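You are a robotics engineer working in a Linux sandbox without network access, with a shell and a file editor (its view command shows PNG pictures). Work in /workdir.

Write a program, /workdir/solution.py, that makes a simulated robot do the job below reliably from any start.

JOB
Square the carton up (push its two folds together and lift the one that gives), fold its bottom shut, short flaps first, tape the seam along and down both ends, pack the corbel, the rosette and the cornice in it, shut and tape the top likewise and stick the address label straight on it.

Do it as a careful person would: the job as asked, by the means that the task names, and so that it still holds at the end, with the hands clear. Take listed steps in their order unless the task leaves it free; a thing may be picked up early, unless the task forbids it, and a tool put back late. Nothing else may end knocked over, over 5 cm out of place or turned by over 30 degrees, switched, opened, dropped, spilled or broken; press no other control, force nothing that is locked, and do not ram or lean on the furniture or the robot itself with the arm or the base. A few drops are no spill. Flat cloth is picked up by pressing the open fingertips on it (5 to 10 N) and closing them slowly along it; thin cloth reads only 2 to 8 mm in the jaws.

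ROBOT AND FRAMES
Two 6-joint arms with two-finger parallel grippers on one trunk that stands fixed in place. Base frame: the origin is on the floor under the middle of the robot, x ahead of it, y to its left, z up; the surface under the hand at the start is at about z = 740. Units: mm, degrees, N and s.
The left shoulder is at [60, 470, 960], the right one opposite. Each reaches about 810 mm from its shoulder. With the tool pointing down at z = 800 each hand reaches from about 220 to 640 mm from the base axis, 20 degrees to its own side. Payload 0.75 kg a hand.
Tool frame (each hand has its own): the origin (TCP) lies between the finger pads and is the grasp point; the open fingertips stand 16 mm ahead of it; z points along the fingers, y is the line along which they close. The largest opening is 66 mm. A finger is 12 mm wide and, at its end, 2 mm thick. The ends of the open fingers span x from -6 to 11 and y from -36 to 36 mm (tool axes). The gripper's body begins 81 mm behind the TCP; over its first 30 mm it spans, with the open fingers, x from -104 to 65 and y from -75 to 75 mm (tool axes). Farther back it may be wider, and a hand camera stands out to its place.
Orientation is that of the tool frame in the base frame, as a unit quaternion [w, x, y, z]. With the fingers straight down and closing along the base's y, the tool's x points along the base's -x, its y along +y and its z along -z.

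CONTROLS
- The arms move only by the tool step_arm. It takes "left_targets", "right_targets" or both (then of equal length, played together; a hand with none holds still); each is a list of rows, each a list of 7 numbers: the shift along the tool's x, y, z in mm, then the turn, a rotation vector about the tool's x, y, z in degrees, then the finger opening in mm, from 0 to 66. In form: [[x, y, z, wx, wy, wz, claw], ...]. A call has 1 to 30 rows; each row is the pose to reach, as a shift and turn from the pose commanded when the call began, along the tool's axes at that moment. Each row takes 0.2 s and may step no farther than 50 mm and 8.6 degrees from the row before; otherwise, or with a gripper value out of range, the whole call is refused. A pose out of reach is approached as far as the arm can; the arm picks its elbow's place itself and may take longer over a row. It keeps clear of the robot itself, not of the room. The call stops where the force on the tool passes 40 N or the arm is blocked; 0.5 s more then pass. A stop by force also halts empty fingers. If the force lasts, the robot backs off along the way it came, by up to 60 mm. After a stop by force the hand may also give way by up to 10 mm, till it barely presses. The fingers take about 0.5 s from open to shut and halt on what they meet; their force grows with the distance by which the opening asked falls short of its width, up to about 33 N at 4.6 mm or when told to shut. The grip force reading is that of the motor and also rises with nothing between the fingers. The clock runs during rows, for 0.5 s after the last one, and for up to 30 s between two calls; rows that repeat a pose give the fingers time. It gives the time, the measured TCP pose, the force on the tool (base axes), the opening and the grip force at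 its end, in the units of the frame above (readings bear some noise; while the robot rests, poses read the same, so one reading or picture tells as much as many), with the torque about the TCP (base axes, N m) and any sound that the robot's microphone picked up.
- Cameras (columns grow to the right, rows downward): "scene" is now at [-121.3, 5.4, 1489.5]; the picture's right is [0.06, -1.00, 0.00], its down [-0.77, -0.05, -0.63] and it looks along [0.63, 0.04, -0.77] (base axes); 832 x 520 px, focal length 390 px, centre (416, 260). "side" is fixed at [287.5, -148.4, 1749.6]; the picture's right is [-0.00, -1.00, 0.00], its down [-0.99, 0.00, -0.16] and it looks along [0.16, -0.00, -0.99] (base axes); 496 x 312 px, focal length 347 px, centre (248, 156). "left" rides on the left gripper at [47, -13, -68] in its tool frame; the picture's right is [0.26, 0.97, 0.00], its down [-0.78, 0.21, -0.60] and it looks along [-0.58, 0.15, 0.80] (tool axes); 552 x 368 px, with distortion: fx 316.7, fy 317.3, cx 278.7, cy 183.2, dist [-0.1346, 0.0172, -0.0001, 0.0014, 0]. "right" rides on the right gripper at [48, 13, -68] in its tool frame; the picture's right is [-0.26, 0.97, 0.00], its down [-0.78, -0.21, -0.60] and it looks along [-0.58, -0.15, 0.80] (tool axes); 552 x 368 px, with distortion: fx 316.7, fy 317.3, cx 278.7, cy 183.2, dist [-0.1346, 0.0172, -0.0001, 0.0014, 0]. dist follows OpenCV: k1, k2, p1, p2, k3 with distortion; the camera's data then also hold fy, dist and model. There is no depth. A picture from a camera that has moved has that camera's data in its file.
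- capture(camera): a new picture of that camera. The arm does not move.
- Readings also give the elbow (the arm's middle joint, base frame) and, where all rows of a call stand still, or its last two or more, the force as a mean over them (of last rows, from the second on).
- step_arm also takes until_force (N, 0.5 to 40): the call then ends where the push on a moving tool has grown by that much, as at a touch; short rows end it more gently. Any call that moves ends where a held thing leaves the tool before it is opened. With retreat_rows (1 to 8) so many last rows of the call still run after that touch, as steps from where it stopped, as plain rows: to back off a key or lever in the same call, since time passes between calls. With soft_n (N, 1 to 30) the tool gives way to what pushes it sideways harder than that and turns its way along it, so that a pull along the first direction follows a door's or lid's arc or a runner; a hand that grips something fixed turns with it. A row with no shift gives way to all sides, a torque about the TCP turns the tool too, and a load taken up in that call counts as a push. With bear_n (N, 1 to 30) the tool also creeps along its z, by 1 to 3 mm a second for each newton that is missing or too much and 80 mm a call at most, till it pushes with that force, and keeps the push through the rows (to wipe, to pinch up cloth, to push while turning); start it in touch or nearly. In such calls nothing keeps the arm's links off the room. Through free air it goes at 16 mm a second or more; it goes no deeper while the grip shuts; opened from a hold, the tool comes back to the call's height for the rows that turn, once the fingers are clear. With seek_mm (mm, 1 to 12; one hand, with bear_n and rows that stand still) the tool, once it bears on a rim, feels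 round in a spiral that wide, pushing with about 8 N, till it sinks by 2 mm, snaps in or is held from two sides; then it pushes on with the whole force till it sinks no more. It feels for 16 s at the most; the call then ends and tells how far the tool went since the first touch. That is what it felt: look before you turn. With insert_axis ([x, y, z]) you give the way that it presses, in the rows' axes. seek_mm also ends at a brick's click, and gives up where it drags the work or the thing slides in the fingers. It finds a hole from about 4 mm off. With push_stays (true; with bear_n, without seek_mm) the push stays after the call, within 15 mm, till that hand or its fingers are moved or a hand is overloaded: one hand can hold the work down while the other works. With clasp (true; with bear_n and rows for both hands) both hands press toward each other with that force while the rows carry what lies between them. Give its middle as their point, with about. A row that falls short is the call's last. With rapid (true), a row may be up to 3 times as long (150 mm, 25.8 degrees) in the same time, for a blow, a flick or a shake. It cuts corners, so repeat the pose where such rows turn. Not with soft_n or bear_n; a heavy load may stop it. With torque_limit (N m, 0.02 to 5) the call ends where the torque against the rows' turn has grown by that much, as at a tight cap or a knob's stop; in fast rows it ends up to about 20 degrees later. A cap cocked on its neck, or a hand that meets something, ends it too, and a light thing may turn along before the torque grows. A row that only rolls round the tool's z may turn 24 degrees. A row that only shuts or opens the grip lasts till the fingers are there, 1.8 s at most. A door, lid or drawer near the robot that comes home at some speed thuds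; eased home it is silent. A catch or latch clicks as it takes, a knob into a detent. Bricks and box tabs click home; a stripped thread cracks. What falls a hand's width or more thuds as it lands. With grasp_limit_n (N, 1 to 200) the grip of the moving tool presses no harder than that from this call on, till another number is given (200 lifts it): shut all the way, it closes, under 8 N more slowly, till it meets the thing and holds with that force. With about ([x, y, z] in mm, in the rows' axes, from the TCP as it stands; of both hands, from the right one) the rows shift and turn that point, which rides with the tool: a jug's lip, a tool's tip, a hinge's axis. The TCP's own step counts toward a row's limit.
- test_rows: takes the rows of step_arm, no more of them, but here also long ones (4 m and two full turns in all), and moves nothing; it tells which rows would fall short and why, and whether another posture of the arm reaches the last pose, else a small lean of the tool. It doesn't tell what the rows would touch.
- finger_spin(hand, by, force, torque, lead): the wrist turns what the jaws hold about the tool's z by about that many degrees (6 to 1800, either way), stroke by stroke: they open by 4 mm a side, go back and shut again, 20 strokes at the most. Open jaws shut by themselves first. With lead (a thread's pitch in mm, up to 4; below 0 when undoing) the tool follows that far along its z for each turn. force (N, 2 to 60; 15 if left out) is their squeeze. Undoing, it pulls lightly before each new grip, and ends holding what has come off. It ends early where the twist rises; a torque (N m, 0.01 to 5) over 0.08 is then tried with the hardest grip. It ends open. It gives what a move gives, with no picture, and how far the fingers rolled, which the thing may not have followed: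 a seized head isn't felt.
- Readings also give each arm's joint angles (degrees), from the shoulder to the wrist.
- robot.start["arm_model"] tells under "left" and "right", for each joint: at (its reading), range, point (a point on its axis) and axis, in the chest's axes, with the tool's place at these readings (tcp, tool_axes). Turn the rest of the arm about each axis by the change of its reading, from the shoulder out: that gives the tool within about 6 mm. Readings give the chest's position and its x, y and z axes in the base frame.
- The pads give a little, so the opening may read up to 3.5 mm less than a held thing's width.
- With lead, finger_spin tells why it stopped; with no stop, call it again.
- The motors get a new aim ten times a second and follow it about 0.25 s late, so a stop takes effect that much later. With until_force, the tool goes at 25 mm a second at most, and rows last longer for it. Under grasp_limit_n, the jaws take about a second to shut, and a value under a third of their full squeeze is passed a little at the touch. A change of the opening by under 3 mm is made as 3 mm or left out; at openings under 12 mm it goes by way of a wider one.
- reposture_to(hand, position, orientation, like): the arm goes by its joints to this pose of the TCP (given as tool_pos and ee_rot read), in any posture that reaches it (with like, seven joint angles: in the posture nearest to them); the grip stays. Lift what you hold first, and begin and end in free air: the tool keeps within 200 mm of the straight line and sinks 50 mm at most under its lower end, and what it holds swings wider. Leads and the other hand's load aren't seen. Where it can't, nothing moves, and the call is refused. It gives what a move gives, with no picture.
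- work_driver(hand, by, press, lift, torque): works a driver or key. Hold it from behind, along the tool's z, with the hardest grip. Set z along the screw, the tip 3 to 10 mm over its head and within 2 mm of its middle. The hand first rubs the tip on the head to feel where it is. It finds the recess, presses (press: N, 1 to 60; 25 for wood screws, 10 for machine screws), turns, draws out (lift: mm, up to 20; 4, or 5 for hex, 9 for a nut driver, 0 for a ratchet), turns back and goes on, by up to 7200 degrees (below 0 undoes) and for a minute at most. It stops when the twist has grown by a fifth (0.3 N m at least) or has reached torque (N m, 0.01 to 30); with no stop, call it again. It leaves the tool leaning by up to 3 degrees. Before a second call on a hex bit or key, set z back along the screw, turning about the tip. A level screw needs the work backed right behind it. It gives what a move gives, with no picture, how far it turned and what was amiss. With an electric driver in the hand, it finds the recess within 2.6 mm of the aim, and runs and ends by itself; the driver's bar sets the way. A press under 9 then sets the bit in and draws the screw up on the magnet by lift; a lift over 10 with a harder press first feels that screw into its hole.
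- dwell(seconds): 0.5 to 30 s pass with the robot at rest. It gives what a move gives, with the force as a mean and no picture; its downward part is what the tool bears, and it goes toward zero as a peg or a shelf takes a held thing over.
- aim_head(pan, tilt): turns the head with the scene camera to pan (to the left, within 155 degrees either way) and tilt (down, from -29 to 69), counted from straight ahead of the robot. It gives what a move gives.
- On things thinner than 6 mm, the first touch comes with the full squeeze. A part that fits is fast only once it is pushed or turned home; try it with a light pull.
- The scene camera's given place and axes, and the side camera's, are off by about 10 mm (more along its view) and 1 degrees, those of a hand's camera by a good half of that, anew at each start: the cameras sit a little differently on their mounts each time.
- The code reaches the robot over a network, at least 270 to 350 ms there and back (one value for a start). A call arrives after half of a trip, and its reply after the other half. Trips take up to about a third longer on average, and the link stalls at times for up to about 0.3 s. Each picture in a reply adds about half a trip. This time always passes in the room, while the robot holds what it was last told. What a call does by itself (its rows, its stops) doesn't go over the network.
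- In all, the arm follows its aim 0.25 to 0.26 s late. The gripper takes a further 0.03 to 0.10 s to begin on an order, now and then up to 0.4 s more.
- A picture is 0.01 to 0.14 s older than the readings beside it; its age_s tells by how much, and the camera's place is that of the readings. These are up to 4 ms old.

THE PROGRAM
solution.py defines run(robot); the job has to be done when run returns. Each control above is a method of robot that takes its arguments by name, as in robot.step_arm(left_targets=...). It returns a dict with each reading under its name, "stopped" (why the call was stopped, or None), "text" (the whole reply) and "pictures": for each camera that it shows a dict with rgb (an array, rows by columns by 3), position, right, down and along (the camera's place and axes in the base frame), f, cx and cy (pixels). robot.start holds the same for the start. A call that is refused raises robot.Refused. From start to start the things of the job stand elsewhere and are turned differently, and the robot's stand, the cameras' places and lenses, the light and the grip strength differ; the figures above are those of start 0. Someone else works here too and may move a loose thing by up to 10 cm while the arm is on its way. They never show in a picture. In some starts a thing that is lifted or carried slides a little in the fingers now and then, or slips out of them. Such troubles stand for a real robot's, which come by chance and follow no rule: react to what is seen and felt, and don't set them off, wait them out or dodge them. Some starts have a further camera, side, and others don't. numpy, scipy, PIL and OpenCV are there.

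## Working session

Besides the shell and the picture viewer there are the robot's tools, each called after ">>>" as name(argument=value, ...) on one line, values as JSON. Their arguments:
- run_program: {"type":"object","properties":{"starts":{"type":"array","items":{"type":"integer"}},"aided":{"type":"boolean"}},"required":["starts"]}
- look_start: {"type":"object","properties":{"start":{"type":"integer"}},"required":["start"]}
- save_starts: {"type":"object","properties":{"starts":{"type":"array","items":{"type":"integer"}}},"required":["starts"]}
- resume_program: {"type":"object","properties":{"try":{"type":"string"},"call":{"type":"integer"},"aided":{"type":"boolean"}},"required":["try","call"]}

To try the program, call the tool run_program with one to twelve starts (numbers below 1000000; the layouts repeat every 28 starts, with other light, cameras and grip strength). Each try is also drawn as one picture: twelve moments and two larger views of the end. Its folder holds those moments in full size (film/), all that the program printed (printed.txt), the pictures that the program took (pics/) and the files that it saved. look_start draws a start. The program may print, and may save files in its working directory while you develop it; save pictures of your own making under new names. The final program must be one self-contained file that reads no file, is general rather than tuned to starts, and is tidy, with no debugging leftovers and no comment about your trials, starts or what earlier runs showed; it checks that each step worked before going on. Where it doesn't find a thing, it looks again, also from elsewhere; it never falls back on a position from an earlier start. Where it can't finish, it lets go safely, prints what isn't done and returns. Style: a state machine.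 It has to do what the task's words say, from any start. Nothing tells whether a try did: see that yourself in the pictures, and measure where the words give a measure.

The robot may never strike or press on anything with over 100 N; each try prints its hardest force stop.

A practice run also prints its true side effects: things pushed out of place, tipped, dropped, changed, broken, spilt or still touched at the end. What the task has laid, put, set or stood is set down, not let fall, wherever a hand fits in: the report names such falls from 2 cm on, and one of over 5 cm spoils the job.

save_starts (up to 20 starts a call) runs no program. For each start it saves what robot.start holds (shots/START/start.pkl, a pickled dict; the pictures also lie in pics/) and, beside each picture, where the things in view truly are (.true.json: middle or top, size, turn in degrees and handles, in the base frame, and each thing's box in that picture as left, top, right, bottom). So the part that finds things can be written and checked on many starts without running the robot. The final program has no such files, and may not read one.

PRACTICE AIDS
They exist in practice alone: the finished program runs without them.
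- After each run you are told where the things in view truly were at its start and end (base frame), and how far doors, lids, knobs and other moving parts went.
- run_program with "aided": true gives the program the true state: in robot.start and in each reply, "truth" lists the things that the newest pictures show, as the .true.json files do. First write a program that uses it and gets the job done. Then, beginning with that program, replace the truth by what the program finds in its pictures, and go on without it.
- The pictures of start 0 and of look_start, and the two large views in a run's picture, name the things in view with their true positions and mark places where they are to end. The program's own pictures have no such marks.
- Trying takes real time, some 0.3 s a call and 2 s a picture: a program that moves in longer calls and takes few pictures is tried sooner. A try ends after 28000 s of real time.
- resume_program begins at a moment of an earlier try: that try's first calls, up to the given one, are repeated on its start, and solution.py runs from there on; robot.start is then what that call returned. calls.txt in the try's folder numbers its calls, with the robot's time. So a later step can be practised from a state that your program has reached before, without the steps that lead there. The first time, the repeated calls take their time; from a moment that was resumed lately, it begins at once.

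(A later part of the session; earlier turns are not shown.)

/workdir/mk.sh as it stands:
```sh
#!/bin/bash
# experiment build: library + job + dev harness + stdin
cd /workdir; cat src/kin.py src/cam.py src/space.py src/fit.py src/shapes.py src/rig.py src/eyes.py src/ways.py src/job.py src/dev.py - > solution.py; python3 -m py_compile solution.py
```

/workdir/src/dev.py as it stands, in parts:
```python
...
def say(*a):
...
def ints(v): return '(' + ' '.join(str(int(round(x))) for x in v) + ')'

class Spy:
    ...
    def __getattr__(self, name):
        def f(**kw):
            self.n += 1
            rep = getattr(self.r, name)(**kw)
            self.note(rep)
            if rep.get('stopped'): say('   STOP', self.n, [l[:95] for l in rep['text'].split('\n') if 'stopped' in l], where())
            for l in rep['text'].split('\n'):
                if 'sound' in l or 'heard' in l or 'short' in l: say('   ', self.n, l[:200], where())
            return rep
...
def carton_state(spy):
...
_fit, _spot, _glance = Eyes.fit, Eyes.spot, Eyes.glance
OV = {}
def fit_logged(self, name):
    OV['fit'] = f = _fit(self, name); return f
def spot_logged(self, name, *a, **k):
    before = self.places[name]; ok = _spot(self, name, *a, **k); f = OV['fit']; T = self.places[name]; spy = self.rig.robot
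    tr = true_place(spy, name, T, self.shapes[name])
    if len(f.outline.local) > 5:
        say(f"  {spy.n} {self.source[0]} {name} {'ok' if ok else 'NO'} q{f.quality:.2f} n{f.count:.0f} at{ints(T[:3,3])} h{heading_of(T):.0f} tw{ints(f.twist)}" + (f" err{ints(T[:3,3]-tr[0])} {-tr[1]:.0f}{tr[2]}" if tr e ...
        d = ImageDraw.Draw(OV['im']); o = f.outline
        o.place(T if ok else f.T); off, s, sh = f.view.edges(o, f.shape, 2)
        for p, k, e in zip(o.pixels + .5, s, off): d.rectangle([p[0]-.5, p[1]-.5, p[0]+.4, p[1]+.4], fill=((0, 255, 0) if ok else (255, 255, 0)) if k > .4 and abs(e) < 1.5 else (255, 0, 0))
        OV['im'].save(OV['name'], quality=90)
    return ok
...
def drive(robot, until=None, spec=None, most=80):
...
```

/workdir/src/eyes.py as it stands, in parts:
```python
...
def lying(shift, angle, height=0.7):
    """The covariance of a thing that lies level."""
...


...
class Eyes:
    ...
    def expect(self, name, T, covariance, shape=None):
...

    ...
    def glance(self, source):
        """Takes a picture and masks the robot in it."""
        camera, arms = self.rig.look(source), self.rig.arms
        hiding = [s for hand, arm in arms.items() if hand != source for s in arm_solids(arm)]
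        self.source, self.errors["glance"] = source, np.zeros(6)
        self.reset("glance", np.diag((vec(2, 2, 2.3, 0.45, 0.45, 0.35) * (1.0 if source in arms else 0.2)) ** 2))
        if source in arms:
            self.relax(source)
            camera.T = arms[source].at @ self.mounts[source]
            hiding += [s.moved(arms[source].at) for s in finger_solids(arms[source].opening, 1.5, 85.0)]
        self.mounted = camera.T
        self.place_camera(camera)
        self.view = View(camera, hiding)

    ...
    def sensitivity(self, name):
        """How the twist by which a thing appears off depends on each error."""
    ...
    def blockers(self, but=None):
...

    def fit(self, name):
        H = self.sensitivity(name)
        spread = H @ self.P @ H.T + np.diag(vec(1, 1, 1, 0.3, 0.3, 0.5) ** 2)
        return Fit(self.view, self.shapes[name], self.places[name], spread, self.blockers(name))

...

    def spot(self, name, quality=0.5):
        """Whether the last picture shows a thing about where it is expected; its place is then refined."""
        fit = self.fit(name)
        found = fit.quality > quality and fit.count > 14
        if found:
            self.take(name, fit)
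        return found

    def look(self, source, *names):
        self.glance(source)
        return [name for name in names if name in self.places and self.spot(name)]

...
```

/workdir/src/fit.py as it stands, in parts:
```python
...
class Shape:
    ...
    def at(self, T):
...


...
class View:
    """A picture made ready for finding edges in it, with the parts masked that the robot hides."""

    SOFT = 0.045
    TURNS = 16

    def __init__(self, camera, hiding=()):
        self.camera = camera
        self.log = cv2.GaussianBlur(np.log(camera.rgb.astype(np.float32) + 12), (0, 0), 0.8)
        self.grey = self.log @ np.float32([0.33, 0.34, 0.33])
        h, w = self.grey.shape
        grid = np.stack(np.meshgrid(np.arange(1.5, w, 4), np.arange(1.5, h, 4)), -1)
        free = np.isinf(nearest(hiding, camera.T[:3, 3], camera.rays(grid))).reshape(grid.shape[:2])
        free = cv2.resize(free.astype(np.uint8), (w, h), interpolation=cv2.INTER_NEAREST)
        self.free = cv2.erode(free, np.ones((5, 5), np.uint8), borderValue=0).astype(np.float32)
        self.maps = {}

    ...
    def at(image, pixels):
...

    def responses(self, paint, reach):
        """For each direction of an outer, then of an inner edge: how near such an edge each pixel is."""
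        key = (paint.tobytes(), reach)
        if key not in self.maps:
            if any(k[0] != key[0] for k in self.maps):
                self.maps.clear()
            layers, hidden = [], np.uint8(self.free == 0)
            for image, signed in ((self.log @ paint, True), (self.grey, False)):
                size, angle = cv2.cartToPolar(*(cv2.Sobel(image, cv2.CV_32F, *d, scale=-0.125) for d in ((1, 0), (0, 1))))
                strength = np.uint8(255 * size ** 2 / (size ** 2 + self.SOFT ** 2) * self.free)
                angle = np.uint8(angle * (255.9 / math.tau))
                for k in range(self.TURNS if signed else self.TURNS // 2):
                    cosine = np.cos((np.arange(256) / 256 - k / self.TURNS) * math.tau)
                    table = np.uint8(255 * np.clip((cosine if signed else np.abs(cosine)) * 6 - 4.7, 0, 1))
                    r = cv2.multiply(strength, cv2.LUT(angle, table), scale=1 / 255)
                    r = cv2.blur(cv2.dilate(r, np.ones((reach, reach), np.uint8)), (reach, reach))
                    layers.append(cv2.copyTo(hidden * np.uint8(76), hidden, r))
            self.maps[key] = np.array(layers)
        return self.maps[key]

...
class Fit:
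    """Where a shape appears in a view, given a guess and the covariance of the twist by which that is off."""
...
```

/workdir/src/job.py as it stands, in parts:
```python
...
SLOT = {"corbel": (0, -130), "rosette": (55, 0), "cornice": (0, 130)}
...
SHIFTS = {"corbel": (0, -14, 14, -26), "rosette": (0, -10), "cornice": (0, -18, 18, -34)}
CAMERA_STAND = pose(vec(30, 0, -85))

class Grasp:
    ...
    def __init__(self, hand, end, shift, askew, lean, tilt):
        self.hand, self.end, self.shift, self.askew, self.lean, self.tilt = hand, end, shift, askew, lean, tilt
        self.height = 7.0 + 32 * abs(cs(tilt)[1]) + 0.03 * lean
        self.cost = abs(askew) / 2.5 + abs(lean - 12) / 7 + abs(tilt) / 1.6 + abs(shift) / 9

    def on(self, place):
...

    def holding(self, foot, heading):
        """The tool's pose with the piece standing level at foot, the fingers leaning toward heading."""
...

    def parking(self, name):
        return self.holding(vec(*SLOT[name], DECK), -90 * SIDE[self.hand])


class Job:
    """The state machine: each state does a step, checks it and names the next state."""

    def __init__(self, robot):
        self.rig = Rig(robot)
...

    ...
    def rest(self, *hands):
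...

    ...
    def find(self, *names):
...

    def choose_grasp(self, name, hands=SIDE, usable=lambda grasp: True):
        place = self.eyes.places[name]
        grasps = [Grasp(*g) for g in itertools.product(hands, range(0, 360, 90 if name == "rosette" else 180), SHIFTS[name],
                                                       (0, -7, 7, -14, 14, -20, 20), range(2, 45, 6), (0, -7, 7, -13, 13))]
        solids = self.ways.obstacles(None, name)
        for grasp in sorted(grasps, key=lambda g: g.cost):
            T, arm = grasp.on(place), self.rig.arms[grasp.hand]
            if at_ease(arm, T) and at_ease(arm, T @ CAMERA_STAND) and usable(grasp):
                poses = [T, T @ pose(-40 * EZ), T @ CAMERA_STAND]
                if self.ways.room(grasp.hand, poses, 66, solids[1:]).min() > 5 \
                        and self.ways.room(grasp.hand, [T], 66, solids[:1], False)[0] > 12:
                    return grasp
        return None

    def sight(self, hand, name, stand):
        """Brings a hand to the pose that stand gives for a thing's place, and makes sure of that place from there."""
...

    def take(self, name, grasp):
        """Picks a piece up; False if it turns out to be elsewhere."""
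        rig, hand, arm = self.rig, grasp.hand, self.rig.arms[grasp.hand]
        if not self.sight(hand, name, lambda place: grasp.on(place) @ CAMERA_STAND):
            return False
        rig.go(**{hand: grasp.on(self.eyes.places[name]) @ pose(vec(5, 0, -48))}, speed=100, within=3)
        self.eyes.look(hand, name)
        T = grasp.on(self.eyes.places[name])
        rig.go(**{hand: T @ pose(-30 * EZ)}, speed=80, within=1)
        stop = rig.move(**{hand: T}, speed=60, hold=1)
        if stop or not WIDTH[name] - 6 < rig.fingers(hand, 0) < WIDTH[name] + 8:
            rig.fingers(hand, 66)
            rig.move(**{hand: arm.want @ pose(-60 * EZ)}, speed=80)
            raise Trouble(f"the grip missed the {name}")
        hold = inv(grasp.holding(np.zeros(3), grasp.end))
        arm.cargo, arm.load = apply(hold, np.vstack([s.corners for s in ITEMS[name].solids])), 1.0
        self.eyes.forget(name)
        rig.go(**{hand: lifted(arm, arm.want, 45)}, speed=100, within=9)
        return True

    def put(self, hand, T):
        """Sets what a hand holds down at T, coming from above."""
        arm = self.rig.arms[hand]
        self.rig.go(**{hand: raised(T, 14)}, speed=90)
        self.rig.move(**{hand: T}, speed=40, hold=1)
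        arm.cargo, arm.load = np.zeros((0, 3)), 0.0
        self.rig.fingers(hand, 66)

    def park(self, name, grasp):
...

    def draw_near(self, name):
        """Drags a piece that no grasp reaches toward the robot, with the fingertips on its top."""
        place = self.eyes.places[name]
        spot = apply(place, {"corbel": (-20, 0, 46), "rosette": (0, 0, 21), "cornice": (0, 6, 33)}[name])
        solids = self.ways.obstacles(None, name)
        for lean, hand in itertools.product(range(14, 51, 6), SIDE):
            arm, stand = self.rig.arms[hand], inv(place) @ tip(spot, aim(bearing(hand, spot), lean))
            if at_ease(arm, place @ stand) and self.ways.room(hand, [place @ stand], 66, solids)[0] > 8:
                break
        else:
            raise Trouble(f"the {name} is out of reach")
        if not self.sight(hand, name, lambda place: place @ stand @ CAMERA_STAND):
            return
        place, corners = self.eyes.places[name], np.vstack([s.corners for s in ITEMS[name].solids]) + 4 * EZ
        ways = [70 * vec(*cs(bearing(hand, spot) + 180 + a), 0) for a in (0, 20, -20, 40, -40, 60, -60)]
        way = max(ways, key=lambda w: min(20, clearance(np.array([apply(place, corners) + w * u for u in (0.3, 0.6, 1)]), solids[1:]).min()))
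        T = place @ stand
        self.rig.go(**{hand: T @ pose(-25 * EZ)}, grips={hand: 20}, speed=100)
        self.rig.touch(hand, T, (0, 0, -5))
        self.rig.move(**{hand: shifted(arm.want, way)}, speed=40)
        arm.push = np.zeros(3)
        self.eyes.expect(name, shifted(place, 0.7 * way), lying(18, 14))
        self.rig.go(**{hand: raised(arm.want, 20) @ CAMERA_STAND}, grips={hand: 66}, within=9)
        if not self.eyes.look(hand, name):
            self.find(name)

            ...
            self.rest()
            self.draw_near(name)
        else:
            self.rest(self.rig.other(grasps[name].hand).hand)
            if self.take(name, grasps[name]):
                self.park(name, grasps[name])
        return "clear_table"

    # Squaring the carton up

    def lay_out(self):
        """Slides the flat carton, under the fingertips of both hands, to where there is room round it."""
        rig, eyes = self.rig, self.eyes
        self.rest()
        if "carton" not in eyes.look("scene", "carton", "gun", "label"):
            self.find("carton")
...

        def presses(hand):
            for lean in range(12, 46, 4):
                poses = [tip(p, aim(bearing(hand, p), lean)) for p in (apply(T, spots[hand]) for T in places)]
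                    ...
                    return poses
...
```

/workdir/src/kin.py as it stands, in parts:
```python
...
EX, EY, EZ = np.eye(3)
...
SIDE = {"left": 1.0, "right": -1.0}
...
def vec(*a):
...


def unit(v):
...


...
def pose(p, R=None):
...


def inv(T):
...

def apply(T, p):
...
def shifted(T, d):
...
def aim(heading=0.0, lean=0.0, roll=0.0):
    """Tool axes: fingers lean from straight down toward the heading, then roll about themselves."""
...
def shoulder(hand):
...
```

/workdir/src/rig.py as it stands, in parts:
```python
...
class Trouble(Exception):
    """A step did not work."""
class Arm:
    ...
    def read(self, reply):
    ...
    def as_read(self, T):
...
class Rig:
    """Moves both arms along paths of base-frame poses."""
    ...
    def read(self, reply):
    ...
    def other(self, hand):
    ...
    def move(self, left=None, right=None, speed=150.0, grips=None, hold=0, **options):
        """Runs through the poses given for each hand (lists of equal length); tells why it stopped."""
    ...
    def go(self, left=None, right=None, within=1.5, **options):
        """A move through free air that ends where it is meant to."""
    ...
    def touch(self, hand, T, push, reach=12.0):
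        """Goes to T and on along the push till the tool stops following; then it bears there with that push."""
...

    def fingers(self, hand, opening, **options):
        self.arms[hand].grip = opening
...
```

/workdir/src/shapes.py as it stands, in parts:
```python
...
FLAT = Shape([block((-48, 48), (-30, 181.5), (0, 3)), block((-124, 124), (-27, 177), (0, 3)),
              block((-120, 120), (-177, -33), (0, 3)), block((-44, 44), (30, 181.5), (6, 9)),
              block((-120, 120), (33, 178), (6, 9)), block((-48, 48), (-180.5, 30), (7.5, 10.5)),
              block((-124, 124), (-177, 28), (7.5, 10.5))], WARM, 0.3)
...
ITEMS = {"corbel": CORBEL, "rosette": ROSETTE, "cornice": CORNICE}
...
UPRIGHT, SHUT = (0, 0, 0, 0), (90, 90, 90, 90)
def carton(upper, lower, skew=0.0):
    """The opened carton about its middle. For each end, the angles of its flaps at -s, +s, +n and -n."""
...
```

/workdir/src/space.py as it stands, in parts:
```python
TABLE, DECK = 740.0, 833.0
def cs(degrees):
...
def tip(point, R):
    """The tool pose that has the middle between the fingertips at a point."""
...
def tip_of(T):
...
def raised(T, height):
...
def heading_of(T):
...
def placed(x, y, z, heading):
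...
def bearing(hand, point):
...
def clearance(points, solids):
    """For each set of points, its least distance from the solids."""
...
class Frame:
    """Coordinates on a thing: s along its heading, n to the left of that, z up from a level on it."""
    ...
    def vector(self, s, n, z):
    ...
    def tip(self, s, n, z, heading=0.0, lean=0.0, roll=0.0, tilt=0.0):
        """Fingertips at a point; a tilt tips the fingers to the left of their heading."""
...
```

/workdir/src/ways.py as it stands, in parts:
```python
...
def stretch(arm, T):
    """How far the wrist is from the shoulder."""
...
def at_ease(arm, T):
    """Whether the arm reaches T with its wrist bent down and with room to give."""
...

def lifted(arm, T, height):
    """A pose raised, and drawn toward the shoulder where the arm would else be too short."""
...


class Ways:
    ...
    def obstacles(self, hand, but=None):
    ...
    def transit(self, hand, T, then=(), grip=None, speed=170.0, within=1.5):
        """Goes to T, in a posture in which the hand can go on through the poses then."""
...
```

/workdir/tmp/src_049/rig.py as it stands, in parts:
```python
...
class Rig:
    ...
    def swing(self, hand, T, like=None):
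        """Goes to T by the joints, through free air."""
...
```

```bash
cd /workdir; python3 - <<'P'
s=open('src/fit.py').read()
s=s.replace("    SOFT = 0.045\n","")
s=s.replace('''    def __init__(self, camera, hiding=()):
        self.camera = camera
''','''    def __init__(self, camera, hiding=()):
        self.camera, self.soft = camera, 0.03 if camera.dist.any() else 0.045
''').replace("self.SOFT","self.soft")
open('src/fit.py','w').write(s)
s=open('src/eyes.py').read()
s=s.replace("vec(2, 2, 2.3, 0.45, 0.45, 0.35)","vec(3, 3, 2.5, 0.6, 0.6, 0.5)")
a=s.index("    def fit(self, name):"); b=s.index("    def take(")
s=s[:a]+'''    def fit(self, name, draws=3000):
        H = self.sensitivity(name)
        spread = H @ self.P @ H.T + np.diag(vec(1, 1, 1, 0.3, 0.3, 0.5) ** 2)
        return Fit(self.view, self.shapes[name], self.places[name], spread, self.blockers(name), draws)

'''+s[b:]
a=s.index("    def spot("); b=s.index("    def look(")
s=s[:a]+'''    def spot(self, name, quality=0.48):
        """Whether the last picture shows a thing about where it is expected; its place is then refined."""
        fit, sure = self.fit(name), self.P.copy()
        if fit.quality < 0.7 and fit.count > 5:
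            self.P[self.slot[name], self.slot[name]] += lying(9, 4, 1.5)
            wide = self.fit(name, 5000)
            if wide.quality > max(fit.quality + 0.05, quality) and wide.count > fit.count:
                fit = wide
            else:
                self.P = sure
        found = fit.quality > quality and fit.count > 14
        if found:
            self.take(name, fit)
        return found

'''+s[b:]
open('src/eyes.py','w').write(s)

s=open('src/job.py').read()
s=s.replace('''    def parking(self, name):
        return self.holding(vec(*SLOT[name], DECK), -90 * SIDE[self.hand])
''','''    def parking(self, name):
        return self.holding(vec(*SLOT[name], DECK), -90 * SIDE[self.hand])


def over_deck(arm, T):
    """A pose raised as far as the robot keeps its fingers from its own deck."""
    return raised(T, max(0.0, DECK + 8 - tip_of(arm.as_read(T))[2])) if T[0, 3] < 190 else T
''')
s=s.replace("        self.rig.move(**{hand: T}, speed=40, hold=1)\n        arm.cargo","        self.rig.move(**{hand: over_deck(arm, T)}, speed=40, hold=1)\n        arm.cargo")
s=s.replace("        T = grasp.on(self.eyes.places[name])\n","        T = over_deck(arm, grasp.on(self.eyes.places[name]))\n")
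s=s.replace("(0, -7, 7, -14, 14, -20, 20), range(2, 45, 6), (0, -7, 7, -13, 13))","(0, -7, 7, -14, 14), range(2, 45, 6), (0, -6, 6))")
s=s.replace("self.height = 7.0 + 32 * abs(cs(tilt)[1]) + 0.03 * lean","self.height = 6.0 + 32 * abs(cs(tilt)[1]) + 0.04 * lean")
s=s.replace("abs(tilt) / 1.6","abs(tilt) / 1.2")
s=s.replace('''    def choose_grasp(self, name, hands=SIDE, usable=lambda grasp: True):
        place = self.eyes.places[name]
''','''    def choose_grasp(self, name, place, hands, usable):
''')
a=s.index("    def draw_near"); b=s.index("    # Squaring")
s=s[:a]+'''    def parking_grasp(self, name, place):
        return self.choose_grasp(name, place, SIDE, lambda grasp: at_ease(self.rig.arms[grasp.hand], grasp.parking(name)))

    def draw_near(self, name):
        """Drags a piece that no grasp reaches, with the fingertips on its top, to where one does."""
        place, solids = self.eyes.places[name], self.ways.obstacles(None, name)
        spot = apply(place, PRESS_SPOT[name])
        for lean, hand in itertools.product(range(14, 51, 6), SIDE):
            arm, stand = self.rig.arms[hand], inv(place) @ tip(spot, aim(bearing(hand, spot), lean))
            if at_ease(arm, place @ stand) and self.ways.room(hand, [place @ stand], 66, solids)[0] > 8:
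                break
        else:
            raise Trouble(f"the {name} is out of reach")
        if not self.sight(hand, name, lambda place: place @ stand @ CAMERA_STAND):
            return
        place, corners = self.eyes.places[name], np.vstack([s.corners for s in ITEMS[name].solids]) + 4 * EZ

        def worth(way):
            room = clearance(np.array([apply(place, corners) + way * u for u in (0.3, 0.6, 1)]), solids[1:]).min()
            if room < 0 or not at_ease(arm, shifted(place @ stand, way)):
                return min(room, 0) - 100
            grasp = self.parking_grasp(name, shifted(place, way))
            return 0.3 * min(room, 15) - (grasp.cost if grasp else 30 + 0.1 * way[0])
        way = max((d * vec(*cs(a), 0) for d in (45, 85) for a in range(100, 261, 20)), key=worth)
        T = place @ stand
        self.rig.go(**{hand: T @ pose(-20 * EZ)}, grips={hand: 0 if name == "corbel" else 20}, speed=100)
        self.rig.bear({hand: [T, shifted(T, way)]}, 5)
        self.eyes.expect(name, shifted(place, 0.8 * way), lying(15, 14))
        self.rig.go(**{hand: raised(arm.want, 20)}, within=9)
        self.rig.go(**{hand: arm.want @ CAMERA_STAND}, grips={hand: 66}, within=9)
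        if not self.eyes.look(hand, name):
            self.find(name)

    def clear_table(self):
        """Stands the pieces on the robot's deck, out of the carton's way."""
        waiting = [name for name in ITEMS if self.eyes.places[name][2, 3] < DECK - 20]
        if not waiting:
            return "lay_out"
        grasps = {name: self.parking_grasp(name, self.eyes.places[name]) for name in waiting}
        name = min(waiting, key=lambda name: grasps[name].cost if grasps[name] else 99)
        if grasps[name] is None:
            self.rest()
            self.draw_near(name)
        else:
            self.rest(self.rig.other(grasps[name].hand).hand)
            if self.take(name, grasps[name]):
                self.park(name, grasps[name])
        return "clear_table"

'''+s[b:]
s=s.replace("CAMERA_STAND =",'PRESS_SPOT = {"corbel": (21, 0, 26), "rosette": (0, 0, 21), "cornice": (0, 6, 33)}\nLYING = pose(np.zeros(3), np.c_[-EY, EZ, -EX])\nCAMERA_STAND =',1)
a=s.index("\n        def presses(hand):")
s=s[:a]+'''        paths = {hand: [easiest(rig.arms[hand], apply(T, spots[hand])) for T in places] for hand in SIDE}
        for hand in SIDE:
            self.ways.transit(hand, paths[hand][0] @ pose(-20 * EZ), grip=30)
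        rig.bear(paths, 6)
        rig.move(raised(self.left.want, 60), raised(self.right.want, 60))
        eyes.expect("carton", goal, lying(15, 5))
        return "lay_out"

    def square_up(self):
        """Pushes the two folds together, lifts the right one till it gives, and carries it up over its wall."""
        rig, left, right = self.rig, self.left, self.right
        stands = {"left": lambda place, n, z: Frame(place).tip(0, 183 + n, z, -90, 38, -90),
                  "right": lambda place, n, z: Frame(place).tip(0, -183.5 - n, 3 + z, 90, 40)}
        places = {}
        for hand, stand in stands.items():
            if not self.sight(hand, "carton", lambda place: stand(place, 35, 60)):
                return "lay_out"
            places[hand] = self.eyes.places["carton"]
        rig.go(*[stands[hand](places[hand], 11, 14) for hand in SIDE], grips={"left": 0, "right": 50}, speed=80)
        for hand in SIDE:
            rig.touch(hand, stands[hand](places[hand], 11, 3), (0, 0, -2), 15)
        across = Frame(places["left"]).vector(0, 1, 0)
        left.push, right.push = -4 * across - 3 * EZ, 4 * across - EZ
        rig.move(shifted(left.want, -11 * across), shifted(right.want, 11 * across), speed=25, hold=2)
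        anchor, fold, held = left.want, tip_of(right.at), right.want[:3, :3]
        span = np.linalg.norm(fold - tip_of(left.at))
        for angle, force in ((0, 6), (4, 6), (8, 6), (12, 7), (12, 10), (12, 13), (13, 16), (14, 19), (15, 22)):
            c, s = cs(angle)
            right.push = force * (c * across - s * EZ)
            left.push = -right.push - 3 * EZ
            rig.move(anchor, tip(fold + 2 * across + span * ((1 - c) * across + s * EZ) - 2 * EZ, held), speed=40, hold=2)
            if np.linalg.norm(tip_of(right.at) - tip_of(left.at)) < span - 9:
                break
        else:
            raise Trouble("the fold does not give")
        hinge = fold + 150 * across - 4 * EZ
        for angle in (45, 60, 75, 87):
            c, s = cs(angle)
            right.push = 5 * unit((210 + 150 * c) * across - 150 * s * EZ)
            left.push = -right.push * (1, 1, 0) - 2 * EZ
            rig.move(anchor, tip(hinge + 150 * (s * EZ - c * across), held), speed=40)
        right.push, left.push = 3 * across - 12 * EZ, np.zeros(3)
        rig.move(anchor, right.want, hold=2)
        place = Frame(places["left"]).T
        place[:2, 3] = (tip_of(left.at) - 108 * across)[:2]
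        rig.move(left=[shifted(anchor, 25 * across + 25 * EZ), shifted(anchor, 50 * across + 110 * EZ)], speed=70)
        self.eyes.expect("carton", raised(place, 76.5) @ LYING, lying(4, 2), carton(UPRIGHT, UPRIGHT, 1))
        if not self.eyes.look("scene", "carton"):
            raise Trouble("the carton has not opened")
        return "wedge"

    def wedge(self):
        """Folds the first short bottom flap part way in, so that the carton cannot fall flat again."""
        rig, place = self.rig, self.eyes.places["carton"]
        heading = heading_of(place) + 90

        def finger(angle, off):
            d, z = swing(angle, 55, off)
            return tip(apply(place, (d - 106.5, 10, 44 + z)), aim(heading - 55 + angle / 3, 72))
        fold = [finger(angle, 3) for angle in range(0, 91, 15)]
        self.ways.transit("left", raised(finger(0, 45), 50), [finger(0, 25)] + fold, grip=0)
        rig.go(finger(0, 25))
        self.eyes.glance("left")
        rig.move(fold, speed=60, hold=1)
        rig.move(fold[-2:1:-1] + [finger(20, 30), raised(finger(0, 45), 60)], speed=90)
        self.right.push = np.zeros(3)
        away = Frame(place).vector(1, 0, 0)
        rig.move(right=[shifted(self.right.want, 40 * away + 20 * EZ), shifted(self.right.want, 90 * away + 90 * EZ)], speed=60)
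        self.eyes.expect("carton", shifted(place, 8 * away), lying(6, 3), carton((40, 0, 0, 0), UPRIGHT, 7))
        self.rest("left")
        if not self.eyes.look("scene", "carton"):
            raise Trouble("the carton has not stayed open")
        return "stand_up"

    def bench(self, y, heading, height):
        """A place to work on the carton, swung round the left shoulder as far as the table's edge requires."""
        root = pose(shoulder("left"))
        for angle in range(15):
            place = root @ placed(0, 0, 0, angle) @ inv(root) @ placed(378, y, TABLE + height, heading)
            if place[0, 3] > self.ways.edge + 85:
                break
        return place

    def stand_up(self):
        """Pinches the wall that lies on top at its bottom flap and stands the carton on its other end."""
        rig, right = self.rig, self.right

        def pinch(place, back=0.0):
            lean = 90 - min(18.0, 0.25 * back)
            return tip(apply(place, (9, 75.5 + 0.12 * max(back - 80, 0), 36 + back)), aim(heading_of(place) + 90, lean, -90))
        if not self.sight("right", "carton", lambda place: pinch(place, 120)):
            raise Trouble("the carton has moved")
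        place, goal = self.eyes.places["carton"], self.bench(-85, -65, 124)
        rig.go(right=pinch(place, 105), speed=80)
        rig.go(right=[pinch(place, back) for back in (75, 50, 25, 0)], speed=80, grips={"right": 50})
        rig.fingers("right", 0)
        start, end = tip_of(right.want), apply(goal, (9, 75.5, 36))
        h0, h1 = heading_of(place) + 90, heading_of(goal) + 90
        path = [tip(start + (end - start) * u + (70 * math.sin(math.pi * u) ** 0.6 + 15 * u) * EZ,
                    aim(h0 + (h1 - h0) * u, 90 * np.clip(1.125 - u / 0.8, 0, 1), -90)) for u in np.linspace(0, 0.999, 21)[1:]]
        right.load = 0.9
        rig.go(right=path, speed=100)
        rig.touch("right", tip(end + 3 * EZ, aim(h1, 0, -90)), (0, 0, -1.5))
        right.load = 0.0
        self.eyes.expect("carton", goal, lying(6, 3, 1.5))
        if not self.eyes.look("scene", "carton"):
            raise Trouble("the carton does not stand")
        return "crease_first"
'''
open('src/job.py','w').write(s)

s=open('src/ways.py').read()
s=s.replace('''def lifted(''','''def easiest(arm, point):
    """The fingertips at a point, leaning away from the shoulder no more than the arm's length asks."""
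    for lean in range(12, 50):
        T = tip(point, aim(bearing(arm.hand, point), lean))
        if stretch(arm, T) < 575 + 0.3 * lean:
            return T
    raise Trouble(f"the {arm.hand} hand cannot reach {np.round(point)}")


def lifted(''')
open('src/ways.py','w').write(s)
s=open('src/rig.py').read()
s=s.replace('''    def fingers(self''','''    def bear(self, paths, force):
        """Comes down on the first pose of each hand's path and presses on along the rest of it."""
        self.move(**{h: [p[0] @ pose(-3 * EZ)] * 6 + p[1:] for h, p in paths.items()}, speed=50, bear_n=force)

    def fingers(self''')
open('src/rig.py','w').write(s)
s=open('src/dev.py').read()
s=s.replace("""def fit_logged(self, name):
    OV['fit'] = f = _fit(self, name); return f""","""def fit_logged(self, name, *a):
    f = _fit(self, name, *a)
    if not a or f.quality > OV['fit'].quality + 0.05: OV['fit'] = f
    return f""")
s=s.replace("            if rep.get('stopped'): say","            if 'bear_n' in kw: say('   bear', rep['text'][:600].replace('\\n', ' | '))\n            if rep.get('stopped'): say")
s=s.replace("""if tr else ''))""","""if tr else '') + (' ' + carton_state(spy) if name == 'carton' and self.shapes[name] is not FLAT else ''))""")
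s+='''_touch = Rig.touch
def touch_logged(self, hand, T, push, *a, **k):
    r = _touch(self, hand, T, push, *a, **k); arm = self.arms[hand]
    say('  touch', self.robot.n, hand, r, 'at-T', ints(arm.at[:3, 3] - T[:3, 3]), 'tip', ints(tip_of(arm.at)), 'bias', ints(arm.bias), 'F', ints(arm.force)); return r
Rig.touch = touch_logged
'''
open('src/dev.py','w').write(s)
P
cat > lg.sh <<'E'
#!/bin/bash
# lg.sh RUN [from-call] [exclude regex]: terse logs of a run
cd /workdir; for d in $(ls -d runs/${1}*); do echo "#### $d"; awk -v f=${2:-0} 'f==0{p=1} /^== /{if($2>=f)p=1} p||/TROUBLE|STOP/' $d/log.txt | grep -Ev "${3:-zzzz}" | cut -c1-${W:-190}; tail -3 $d/printed.txt; done
E
chmod +x lg.sh; ./mk.sh <<'E'
def run(robot):
    drive(robot, most=16)
E
```

```text
(no output)
```

>>> run_program(starts=[17,25], aided=true)

```text
start 17: the program ran to its end; ended at 375 s after 175 calls; force stops 0; side effects: cast corbel is still touched; cast rosette is still touched; cast cornice is still touched; picture: runs/051_start17/film.png
truly, at the start (base frame, mm): carton middle [397.0, -106.0, 742.0], turned -80.0 degrees; corbel middle [592.0, 59.0, 765.0], turned -117.0 degrees; carton inside top [355.0, -113.0, 818.0], turned -80.0 degrees; rosette middle [294.0, 133.0, 751.0], turned -31.0 degrees; cornice middle [418.0, 132.0, 757.0], turned 150.0 degrees; address label middle [627.0, -389.0, 815.0], turned -93.0 degrees; carton back bottom flap middle [339.0, -269.0, 751.0], turned to 0.0 degrees (shut 90.0, open 0.0); carton back wall middle [424.0, -253.0, 751.0], turned to 178.0 degrees (shut 90.0, open 0.0); carton front bottom flap middle [312.0, -121.0, 742.0], turned to 0.0 degrees (shut 90.0, open 0.0); carton left bottom flap middle [310.0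, -91.0, 748.0], turned to 0.0 degrees (shut 90.0, open 0.0); carton left wall middle [391.0, -76.0, 748.0], turned to 2.0 degrees (shut 90.0, open 0.0); carton back top flap middle [509.0, -238.0, 751.0], turned to 0.0 degrees (shut 90.0, open 0.0); carton front top flap middle [482.0, -90.0, 742.0], turned to 0.0 degrees (shut 90.0, open 0.0); carton left top flap middle [472.0, -61.0, 748.0], turned to 0.0 degrees (shut 90.0, open 0.0); brass wing nut middle [320.0, 228.0, 750.0], turned -90.0 degrees; red tape gun middle [404.0, -468.0, 769.0], turned 8.0 degrees
truly, at the end (base frame, mm): carton middle [450.0, -28.0, 743.0], turned -89.0 degrees; corbel middle [-6.0, -129.0, 858.0], turned 91.0 degrees; carton inside top [409.0, -29.0, 820.0], turned -89.0 degrees; rosette middle [50.0, -6.0, 844.0], turned -179.0 degrees; cornice middle [-5.0, 125.0, 850.0], turned 91.0 degrees; address label middle [627.0, -389.0, 815.0], turned -93.0 degrees; carton right wall middle [452.0, -143.0, 819.0], turned to 83.7 degrees (shut 90.0, open 0.0); carton right bottom flap middle [370.0, -144.0, 820.0], turned to 0.0 degrees (shut 90.0, open 0.0); carton right top flap middle [534.0, -142.0, 818.0], turned to -0.0 degrees (shut 90.0, open 0.0); carton back wall middle [452.0, -44.0, 896.0], turned to 96.3 degrees (shut 90.0, open 0.0); carton back bottom flap middle [366.0, -45.0, 897.0], turned to 0.0 degrees (shut 90.0, open 0.0); carton back top flap middle [538.0, -44.0, 894.0], turned to 0.0 degrees (shut 90.0, open 0.0); carton left wall middle [450.0, 70.0, 820.0], turned to 83.7 degrees (shut 90.0, open 0.0); carton left bottom flap middle [377.0, 45.0, 818.0], turned to 41.1 degrees (shut 90.0, open 0.0); green pillar middle [405.0, 300.0, 789.0], turned -90.0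 degrees; brass wing nut middle [390.0, 228.0, 750.0], turned -90.0 degrees
truly, parts that move: carton back bottom flap turns from 90 (shut) to 0 (open) degrees: 0 at the start, 0 to 0 on the way, 0 at the end; carton back wall turns from 90 (shut) to 0 (open) degrees: 178 at the start, 89.1 to 178 on the way, 96.3 at the end; carton front bottom flap turns from 90 (shut) to 0 (open) degrees: 0 at the start, 0 to 0.2 on the way, 0.2 at the end; carton left bottom flap turns from 90 (shut) to 0 (open) degrees: 0 at the start, 0 to 82.8 on the way, 41.1 at the end; carton left wall turns from 90 (shut) to 0 (open) degrees: 2 at the start, 2 to 90.9 on the way, 83.7 at the end; carton back top flap turns from 90 (shut) to 0 (open) degrees: 0 at the start, 0 to 0 on the way, 0 at the end; carton front top flap turns from 90 (shut) to 0 (open) degrees: 0 at the start, 0 to 0.6 on the way, 0.6 at the end; carton left top flap turns from 90 (shut) to 0 (open) degrees: 0 at the start, 0 to 0 on the way, 0 at the end

start 25: the program ran to its end; ended at 331 s after 161 calls; force stops 0; side effects: cast corbel is still touched; cast rosette is still touched; picture: runs/051_start25/film.png
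truly, at the start (base frame, mm): corbel middle [242.0, 4.0, 765.0], turned -2.0 degrees; carton inside top [348.0, -140.0, 818.0], turned -90.0 degrees; rosette middle [615.0, -47.0, 751.0], turned -108.0 degrees; cornice middle [509.0, 123.0, 757.0], turned 42.0 degrees; address label middle [585.0, -365.0, 815.0], turned -90.0 degrees; mould stock middle [435.0, 760.0, 811.0], turned -90.0 degrees; carton back bottom flap middle [304.0, -290.0, 751.0], turned to 0.0 degrees (shut 90.0, open 0.0); zinc cornice profile middle [435.0, 820.0, 794.0], turned -90.0 degrees; mould slipper middle [355.0, 560.0, 800.0], turned -90.0 degrees; carton back wall middle [390.0, -290.0, 751.0], turned to 178.0 degrees (shut 90.0, open 0.0); packing piece middle [370.0, 880.0, 805.0], turned -90.0 degrees; carton back top flap middle [476.0, -290.0, 751.0], turned to 0.0 degrees (shut 90.0, open 0.0); carton front bottom flap middle [304.0, -140.0, 742.0], turned to 0.0 degrees (shut 90.0, open 0.0); carton left bottom flap middle [308.0, -110.0, 748.0], turned to 0.0 degrees (shut 90.0, open 0.0); carton left wall middle [390.0, -110.0, 748.0], turned to 2.0 degrees (shut 90.0, open 0.0); red tape gun middle [398.0, -521.0, 769.0], turned 2.0 degrees
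truly, at the end (base frame, mm): corbel middle [-4.0, -136.0, 858.0], turned 91.0 degrees; carton inside top [348.0, -140.0, 818.0], turned -90.0 degrees; rosette middle [49.0, 11.0, 844.0], turned -90.0 degrees; cornice middle [575.0, 92.0, 762.0], turned 30.0 degrees; address label middle [585.0, -365.0, 815.0], turned -90.0 degrees; push knob middle [475.0, 230.0, 763.0], turned -90.0 degrees; carton left top flap middle [472.0, -110.0, 748.0], turned to 0.0 degrees (shut 90.0, open 0.0); brass wing nut middle [390.0, 228.0, 750.0], turned -90.0 degrees; carton front top flap middle [476.0, -140.0, 742.0], turned to 0.0 degrees (shut 90.0, open 0.0); carton left wall middle [390.0, -110.0, 748.0], turned to 2.0 degrees (shut 90.0, open 0.0); green pillar middle [405.0, 300.0, 789.0], turned -90.0 degrees; brass wing nut middle [320.0, 228.0, 750.0], turned -90.0 degrees; carton leaflet middle [769.0, -75.0, 873.0], turned -90.0 degrees; red tape gun middle [398.0, -521.0, 769.0], turned 2.0 degrees; carton left bottom flap middle [308.0, -110.0, 748.0], turned to 0.0 degrees (shut 90.0, open 0.0); red pillar middle [405.0, 360.0, 784.0], turned -90.0 degrees
truly, parts that move: carton back bottom flap turns from 90 (shut) to 0 (open) degrees: 0 at the start, 0 to 0 on the way, 0 at the end; carton back wall turns from 90 (shut) to 0 (open) degrees: 178 at the start, 178 to 178 on the way, 178 at the end; carton back top flap turns from 90 (shut) to 0 (open) degrees: 0 at the start, 0 to 0 on the way, 0 at the end; carton front bottom flap turns from 90 (shut) to 0 (open) degrees: 0 at the start, 0 to 0 on the way, 0 at the end; carton left bottom flap turns from 90 (shut) to 0 (open) degrees: 0 at the start, 0 to 0 on the way, 0 at the end; carton left wall turns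 from 90 (shut) to 0 (open) degrees: 2 at the start, 2 to 2 on the way, 2 at the end; carton left top flap turns from 90 (shut) to 0 (open) degrees: 0 at the start, 0 to 0 on the way, 0 at the end; carton front top flap turns from 90 (shut) to 0 (open) degrees: 0 at the start, 0 to 0 on the way, 0 at the end
```

```bash
cd /workdir; W=420 ./lg.sh 051 50 ' (gun|label) ok'
```

```text
#### runs/051_start17
== 61 t128 clear_table
  66 l corbel ok q0.56 n98 at(567 85 740) h-142 tw(-4 -4 -1 0 0 0) err(6 1 0) -0
   bear clock: 149.4 | left_tool_pos: [532.5, 133.7, 786.5] | left_ee_rot: [0.121, 0.31, 0.941, -0.057] | left_ft_force: [8.8, -11.4, 10.0] | left_moment: [0.17, 0.07, -0.08] | left_opening: 0.0 | left_grasp_force: 25.9 | left_joint angles: [34.7, 47.6, 0.0, 70.1, 3.1, 47.1, -3.7] | left_elbow: [274.9, 321.0, 1118.0] | right_tool_pos: [330.6, -491.3, 1047.6] | right_ee_rot: [0.084, 0.04, 0.996, 0.015] | right_ft_forc
  74 l corbel ok q0.56 n86 at(562 142 740) h-160 tw(8 -11 -2 0 0 -18) err(4 -2 0) -0
== 75 t157 clear_table
  take corbel left end 180 shift 0 askew 0 lean 14 tilt 0
  78 l corbel ok q0.68 n137 at(563 146 740) h-160 tw(2 8 -4 0 0 0) err(5 2 0) -0
  82 l corbel ok q0.63 n117 at(563 148 739) h-160 tw(0 5 -3 0 0 -1) err(5 4 -1) -0
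  opening 39.4
  96 l corbel ok q0.76 n116 at(-2 -127 833) h89 tw(-3 5 -1 0 0 -1) err(4 2 0) -2
== 97 t195 clear_table
== 98 t196 lay_out
  102 s carton ok q0.92 n146 at(410 -176 740) h10 tw(0 0 0 0 0 0) err(0 4 0) -0?
   bear clock: 230.4 | left_tool_pos: [391.8, -4.1, 767.0] | left_ee_rot: [0.095, 0.423, 0.899, -0.068] | left_ft_force: [4.7, -11.0, 9.8] | left_moment: [0.04, 0.2, -0.04] | left_opening: 30.4 | left_grasp_force: 0.9 | left_joint angles: [54.5, 50.5, 0.0, 68.1, 2.0, 48.2, 2.8] | left_elbow: [215.9, 250.9, 1105.1] | right_tool_pos: [425.2, -249.1, 771.1] | right_ee_rot: [0.11, -0.235, 0.965, 0.037] | right_ft_force: 
   bear clock: 234.1 | left_tool_pos: [431.3, 46.3, 766.9] | left_ee_rot: [0.088, 0.382, 0.919, -0.051] | left_ft_force: [-9.5, 8.4, 7.6] | left_moment: [-0.22, 0.01, 0.0] | left_opening: 30.4 | left_grasp_force: 0.2 | left_joint angles: [48.5, 48.5, 0.0, 71.9, 1.1, 48.0, 2.6] | left_elbow: [234.8, 272.0, 1114.0] | right_tool_pos: [428.7, -183.5, 770.9] | right_ee_rot: [0.099, -0.281, 0.954, 0.041] | right_ft_force: 
== 113 t237 lay_out
  117 s carton ok q0.90 n129 at(433 -104 740) h-1 tw(-7 -19 0 0 0 -1) err(23 76 0) -11?
   bear clock: 272.5 | left_tool_pos: [443.1, 44.6, 767.2] | left_ee_rot: [0.098, 0.375, 0.92, -0.057] | left_ft_force: [-14.7, 14.1, 18.6] | left_moment: [-0.2, 0.29, -0.17] | left_opening: 30.1 | left_grasp_force: 0.2 | left_joint angles: [47.6, 49.5, 0.0, 70.0, 1.6, 47.6, 2.2] | left_elbow: [239.9, 272.8, 1110.0] | right_tool_pos: [447.1, -205.8, 770.8] | right_ee_rot: [0.107, -0.269, 0.956, 0.034] | right_ft_forc
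== 128 t276 lay_out
  132 s carton ok q0.91 n129 at(444 -95 740) h1 tw(4 -10 0 0 0 1) err(34 85 0) -9?
== 133 t290 square_up
  136 l carton ok q0.70 n41 at(444 -96 740) h1 tw(3 -8 11 -2 0 0) err(2 3 0) -0
  141 r carton ok q0.67 n139 at(444 -95 740) h0 tw(-1 1 -5 -2 2 -1) err(2 4 0) -1
  touch 147 left True at-T (2 0 2) tip (444 98 745) bias (0 4 -1 2 -2 -4) F (-10 11 15)
  touch 150 right True at-T (-2 -1 -1) tip (443 -290 746) bias (-1 -2 0 0 -2 5) F (-11 -6 16)
  163 s carton ok q0.72 n128 at(452 -22 817) h-90 tw(-1 -3 2 0 0 0) err(3 6 -2) -1 c(449 -28 742) y-89.0 t0 L=90 b[0 0 0? 0] t[0 -0 1? 0] 
== 164 t346 wedge
    175 left hand out of reach, approached as far as the arm can: row 13 (row 13: the arm can't take that pose from this posture; short by 8.0 mm and 3.0 degrees) wedge:310 rest:60
TROUBLE Trouble('a move was stopped: out of reach') wedge:310 rest:60 transit:0 go:-362
bias scene [  3.1  -3.6 -17.2  -0.   -0.3  -0.3] left [ 0.7  0.4  3.4  0.4 -2.4 -4.1] right [-1.1 -0.2 -0.4 -0.7 -1.2  4.7] cpu 18
#### runs/051_start25
== 59 t121 clear_table
  take rosette right end 90 shift -10 askew 0 lean 32 tilt -6
  62 r rosette ok q0.87 n102 at(609 -98 739) h-16 tw(-5 -1 -3 1 0 0) err(-11 13 -1) 2
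  65 r rosette ok q0.85 n126 at(609 -99 739) h-16 tw(0 -2 -3 1 1 0) err(-11 12 -1) 2
  opening 52.6
  84 r rosette ok q0.71 n78 at(54 7 833) h2 tw(-1 11 3 1 -1 2) err(5 -4 0) 2
== 85 t162 clear_table
  89 l cornice ok q0.54 n102 at(578 82 740) h51 tw(9 -3 -2 0 -1 0) err(0 3 0) 1
   bear clock: 185.1 | left_tool_pos: [539.2, 157.9, 757.5] | left_ee_rot: [0.158, 0.34, 0.925, -0.057] | left_ft_force: [11.4, -7.1, -4.8] | left_moment: [0.19, 0.17, -0.03] | left_opening: 19.9 | left_grasp_force: 0.2 | left_joint angles: [32.2, 47.5, 0.0, 77.6, 4.4, 35.9, -11.3] | left_elbow: [280.9, 331.2, 1119.0] | right_tool_pos: [331.3, -489.0, 1040.1] | right_ee_rot: [0.097, -0.026, 0.994, -0.044] | right_ft_
  98 l cornice NO q0.29 n41 at(544 141 740) h51 tw(33 -44 -3 0 0 -8) err(-22 39 0) 8
  101 s cornice ok q0.62 n40 at(570 100 740) h40 tw(-1 -1 0 0 0 0) err(4 -2 0) -3
== 102 t198 clear_table
  take cornice left end 0 shift 0 askew -14 lean 20 tilt -6
  105 l cornice NO q0.37 n90 at(570 100 740) h40 tw(-1 5 2 -1 0 3) err(4 -2 0) -3
  108 s cornice ok q0.63 n40 at(571 99 740) h41 tw(0 -1 0 0 0 1) err(5 -3 0) -2
  opening 66.0
== 109 t216 clear_table
  take cornice left end 0 shift -18 askew -14 lean 20 tilt -6
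  112 l cornice NO q0.46 n118 at(571 99 740) h41 tw(-2 6 2 -2 -1 2) err(5 -3 0) -2
  115 s cornice ok q0.62 n39 at(570 100 740) h40 tw(-1 0 0 0 0 0) err(4 -2 0) -3
  opening 66.0
== 116 t232 clear_table
  take cornice left end 0 shift 0 askew -14 lean 20 tilt -6
  118 l cornice NO q0.38 n93 at(570 100 740) h40 tw(11 16 0 0 0 4) err(4 -2 0) -3
  121 s cornice ok q0.62 n40 at(571 100 740) h40 tw(-1 0 0 0 0 0) err(5 -2 0) -3
  opening 66.0
== 122 t248 clear_table
  take cornice left end 0 shift 0 askew -14 lean 20 tilt -6
  124 l cornice NO q0.36 n88 at(571 100 740) h40 tw(-2 5 2 -1 0 3) err(5 -2 0) -3
  127 s cornice NO q0.61 n39 at(570 100 740) h40 tw(0 0 0 0 0 0) err(4 -2 0) -3
  127 s cornice NO q0.55 n38 at(487 92 833) h42 tw(0 1 0 0 0 1) err(-79 -10 93) -1
  129 s cornice NO q0.61 n38 at(570 103 740) h40 tw(0 0 0 0 0 0) err(4 1 0) -3
  129 s cornice NO q0.54 n37 at(487 91 833) h43 tw(0 0 0 0 0 0) err(-79 -11 93) 0
  131 s cornice ok q0.62 n40 at(571 98 740) h40 tw(0 0 0 0 0 0) err(5 -4 0) -3
  opening 66.0
== 132 t271 clear_table
  take cornice left end 0 shift -18 askew -14 lean 20 tilt -6
  134 l cornice NO q0.38 n94 at(571 98 740) h40 tw(-3 7 4 -2 -1 3) err(5 -4 0) -3
  137 s cornice NO q0.62 n39 at(570 100 740) h40 tw(0 0 0 0 0 0) err(4 -2 0) -3
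  137 s cornice NO q0.56 n39 at(487 92 833) h43 tw(1 0 0 0 0 0) err(-79 -10 93) -0
  139 s cornice NO q0.62 n38 at(571 103 740) h40 tw(0 0 0 0 0 0) err(5 1 0) -3
  139 s cornice NO q0.54 n37 at(487 91 833) h43 tw(0 0 0 0 0 0) err(-79 -11 93) 0
  141 s cornice ok q0.62 n40 at(570 98 740) h40 tw(0 0 0 0 0 0) err(4 -4 0) -3
  opening 66.0
== 142 t295 clear_table
  take cornice left end 0 shift 0 askew -14 lean 20 tilt -6
  144 l cornice NO q0.36 n88 at(570 98 740) h40 tw(-1 8 2 -1 0 3) err(4 -4 0) -3
  147 s cornice ok q0.63 n40 at(571 99 740) h42 tw(0 -2 0 0 0 2) err(5 -3 0) -1
  opening 66.0
== 148 t311 clear_table
  take cornice left end 0 shift -18 askew -14 lean 20 tilt -6
  151 l cornice ok q0.54 n147 at(571 102 740) h43 tw(-1 8 -1 -1 -1 2) err(5 0 0) -0
  153 l cornice NO q0.41 n103 at(571 102 740) h43 tw(-1 2 2 0 -1 0) err(5 0 0) -0
TROUBLE Trouble('the grip missed the cornice') clear_table:219 take_logged:487 take:147
bias scene [ 2.7 -8.  -4.  -0.1 -0.4 -0.1] left [-2.3 -1.8  2.9 -0.3 -0.9  3.5] right [-3.8 -1.   6.   5.2  0.7 -2.8] cpu 32
```

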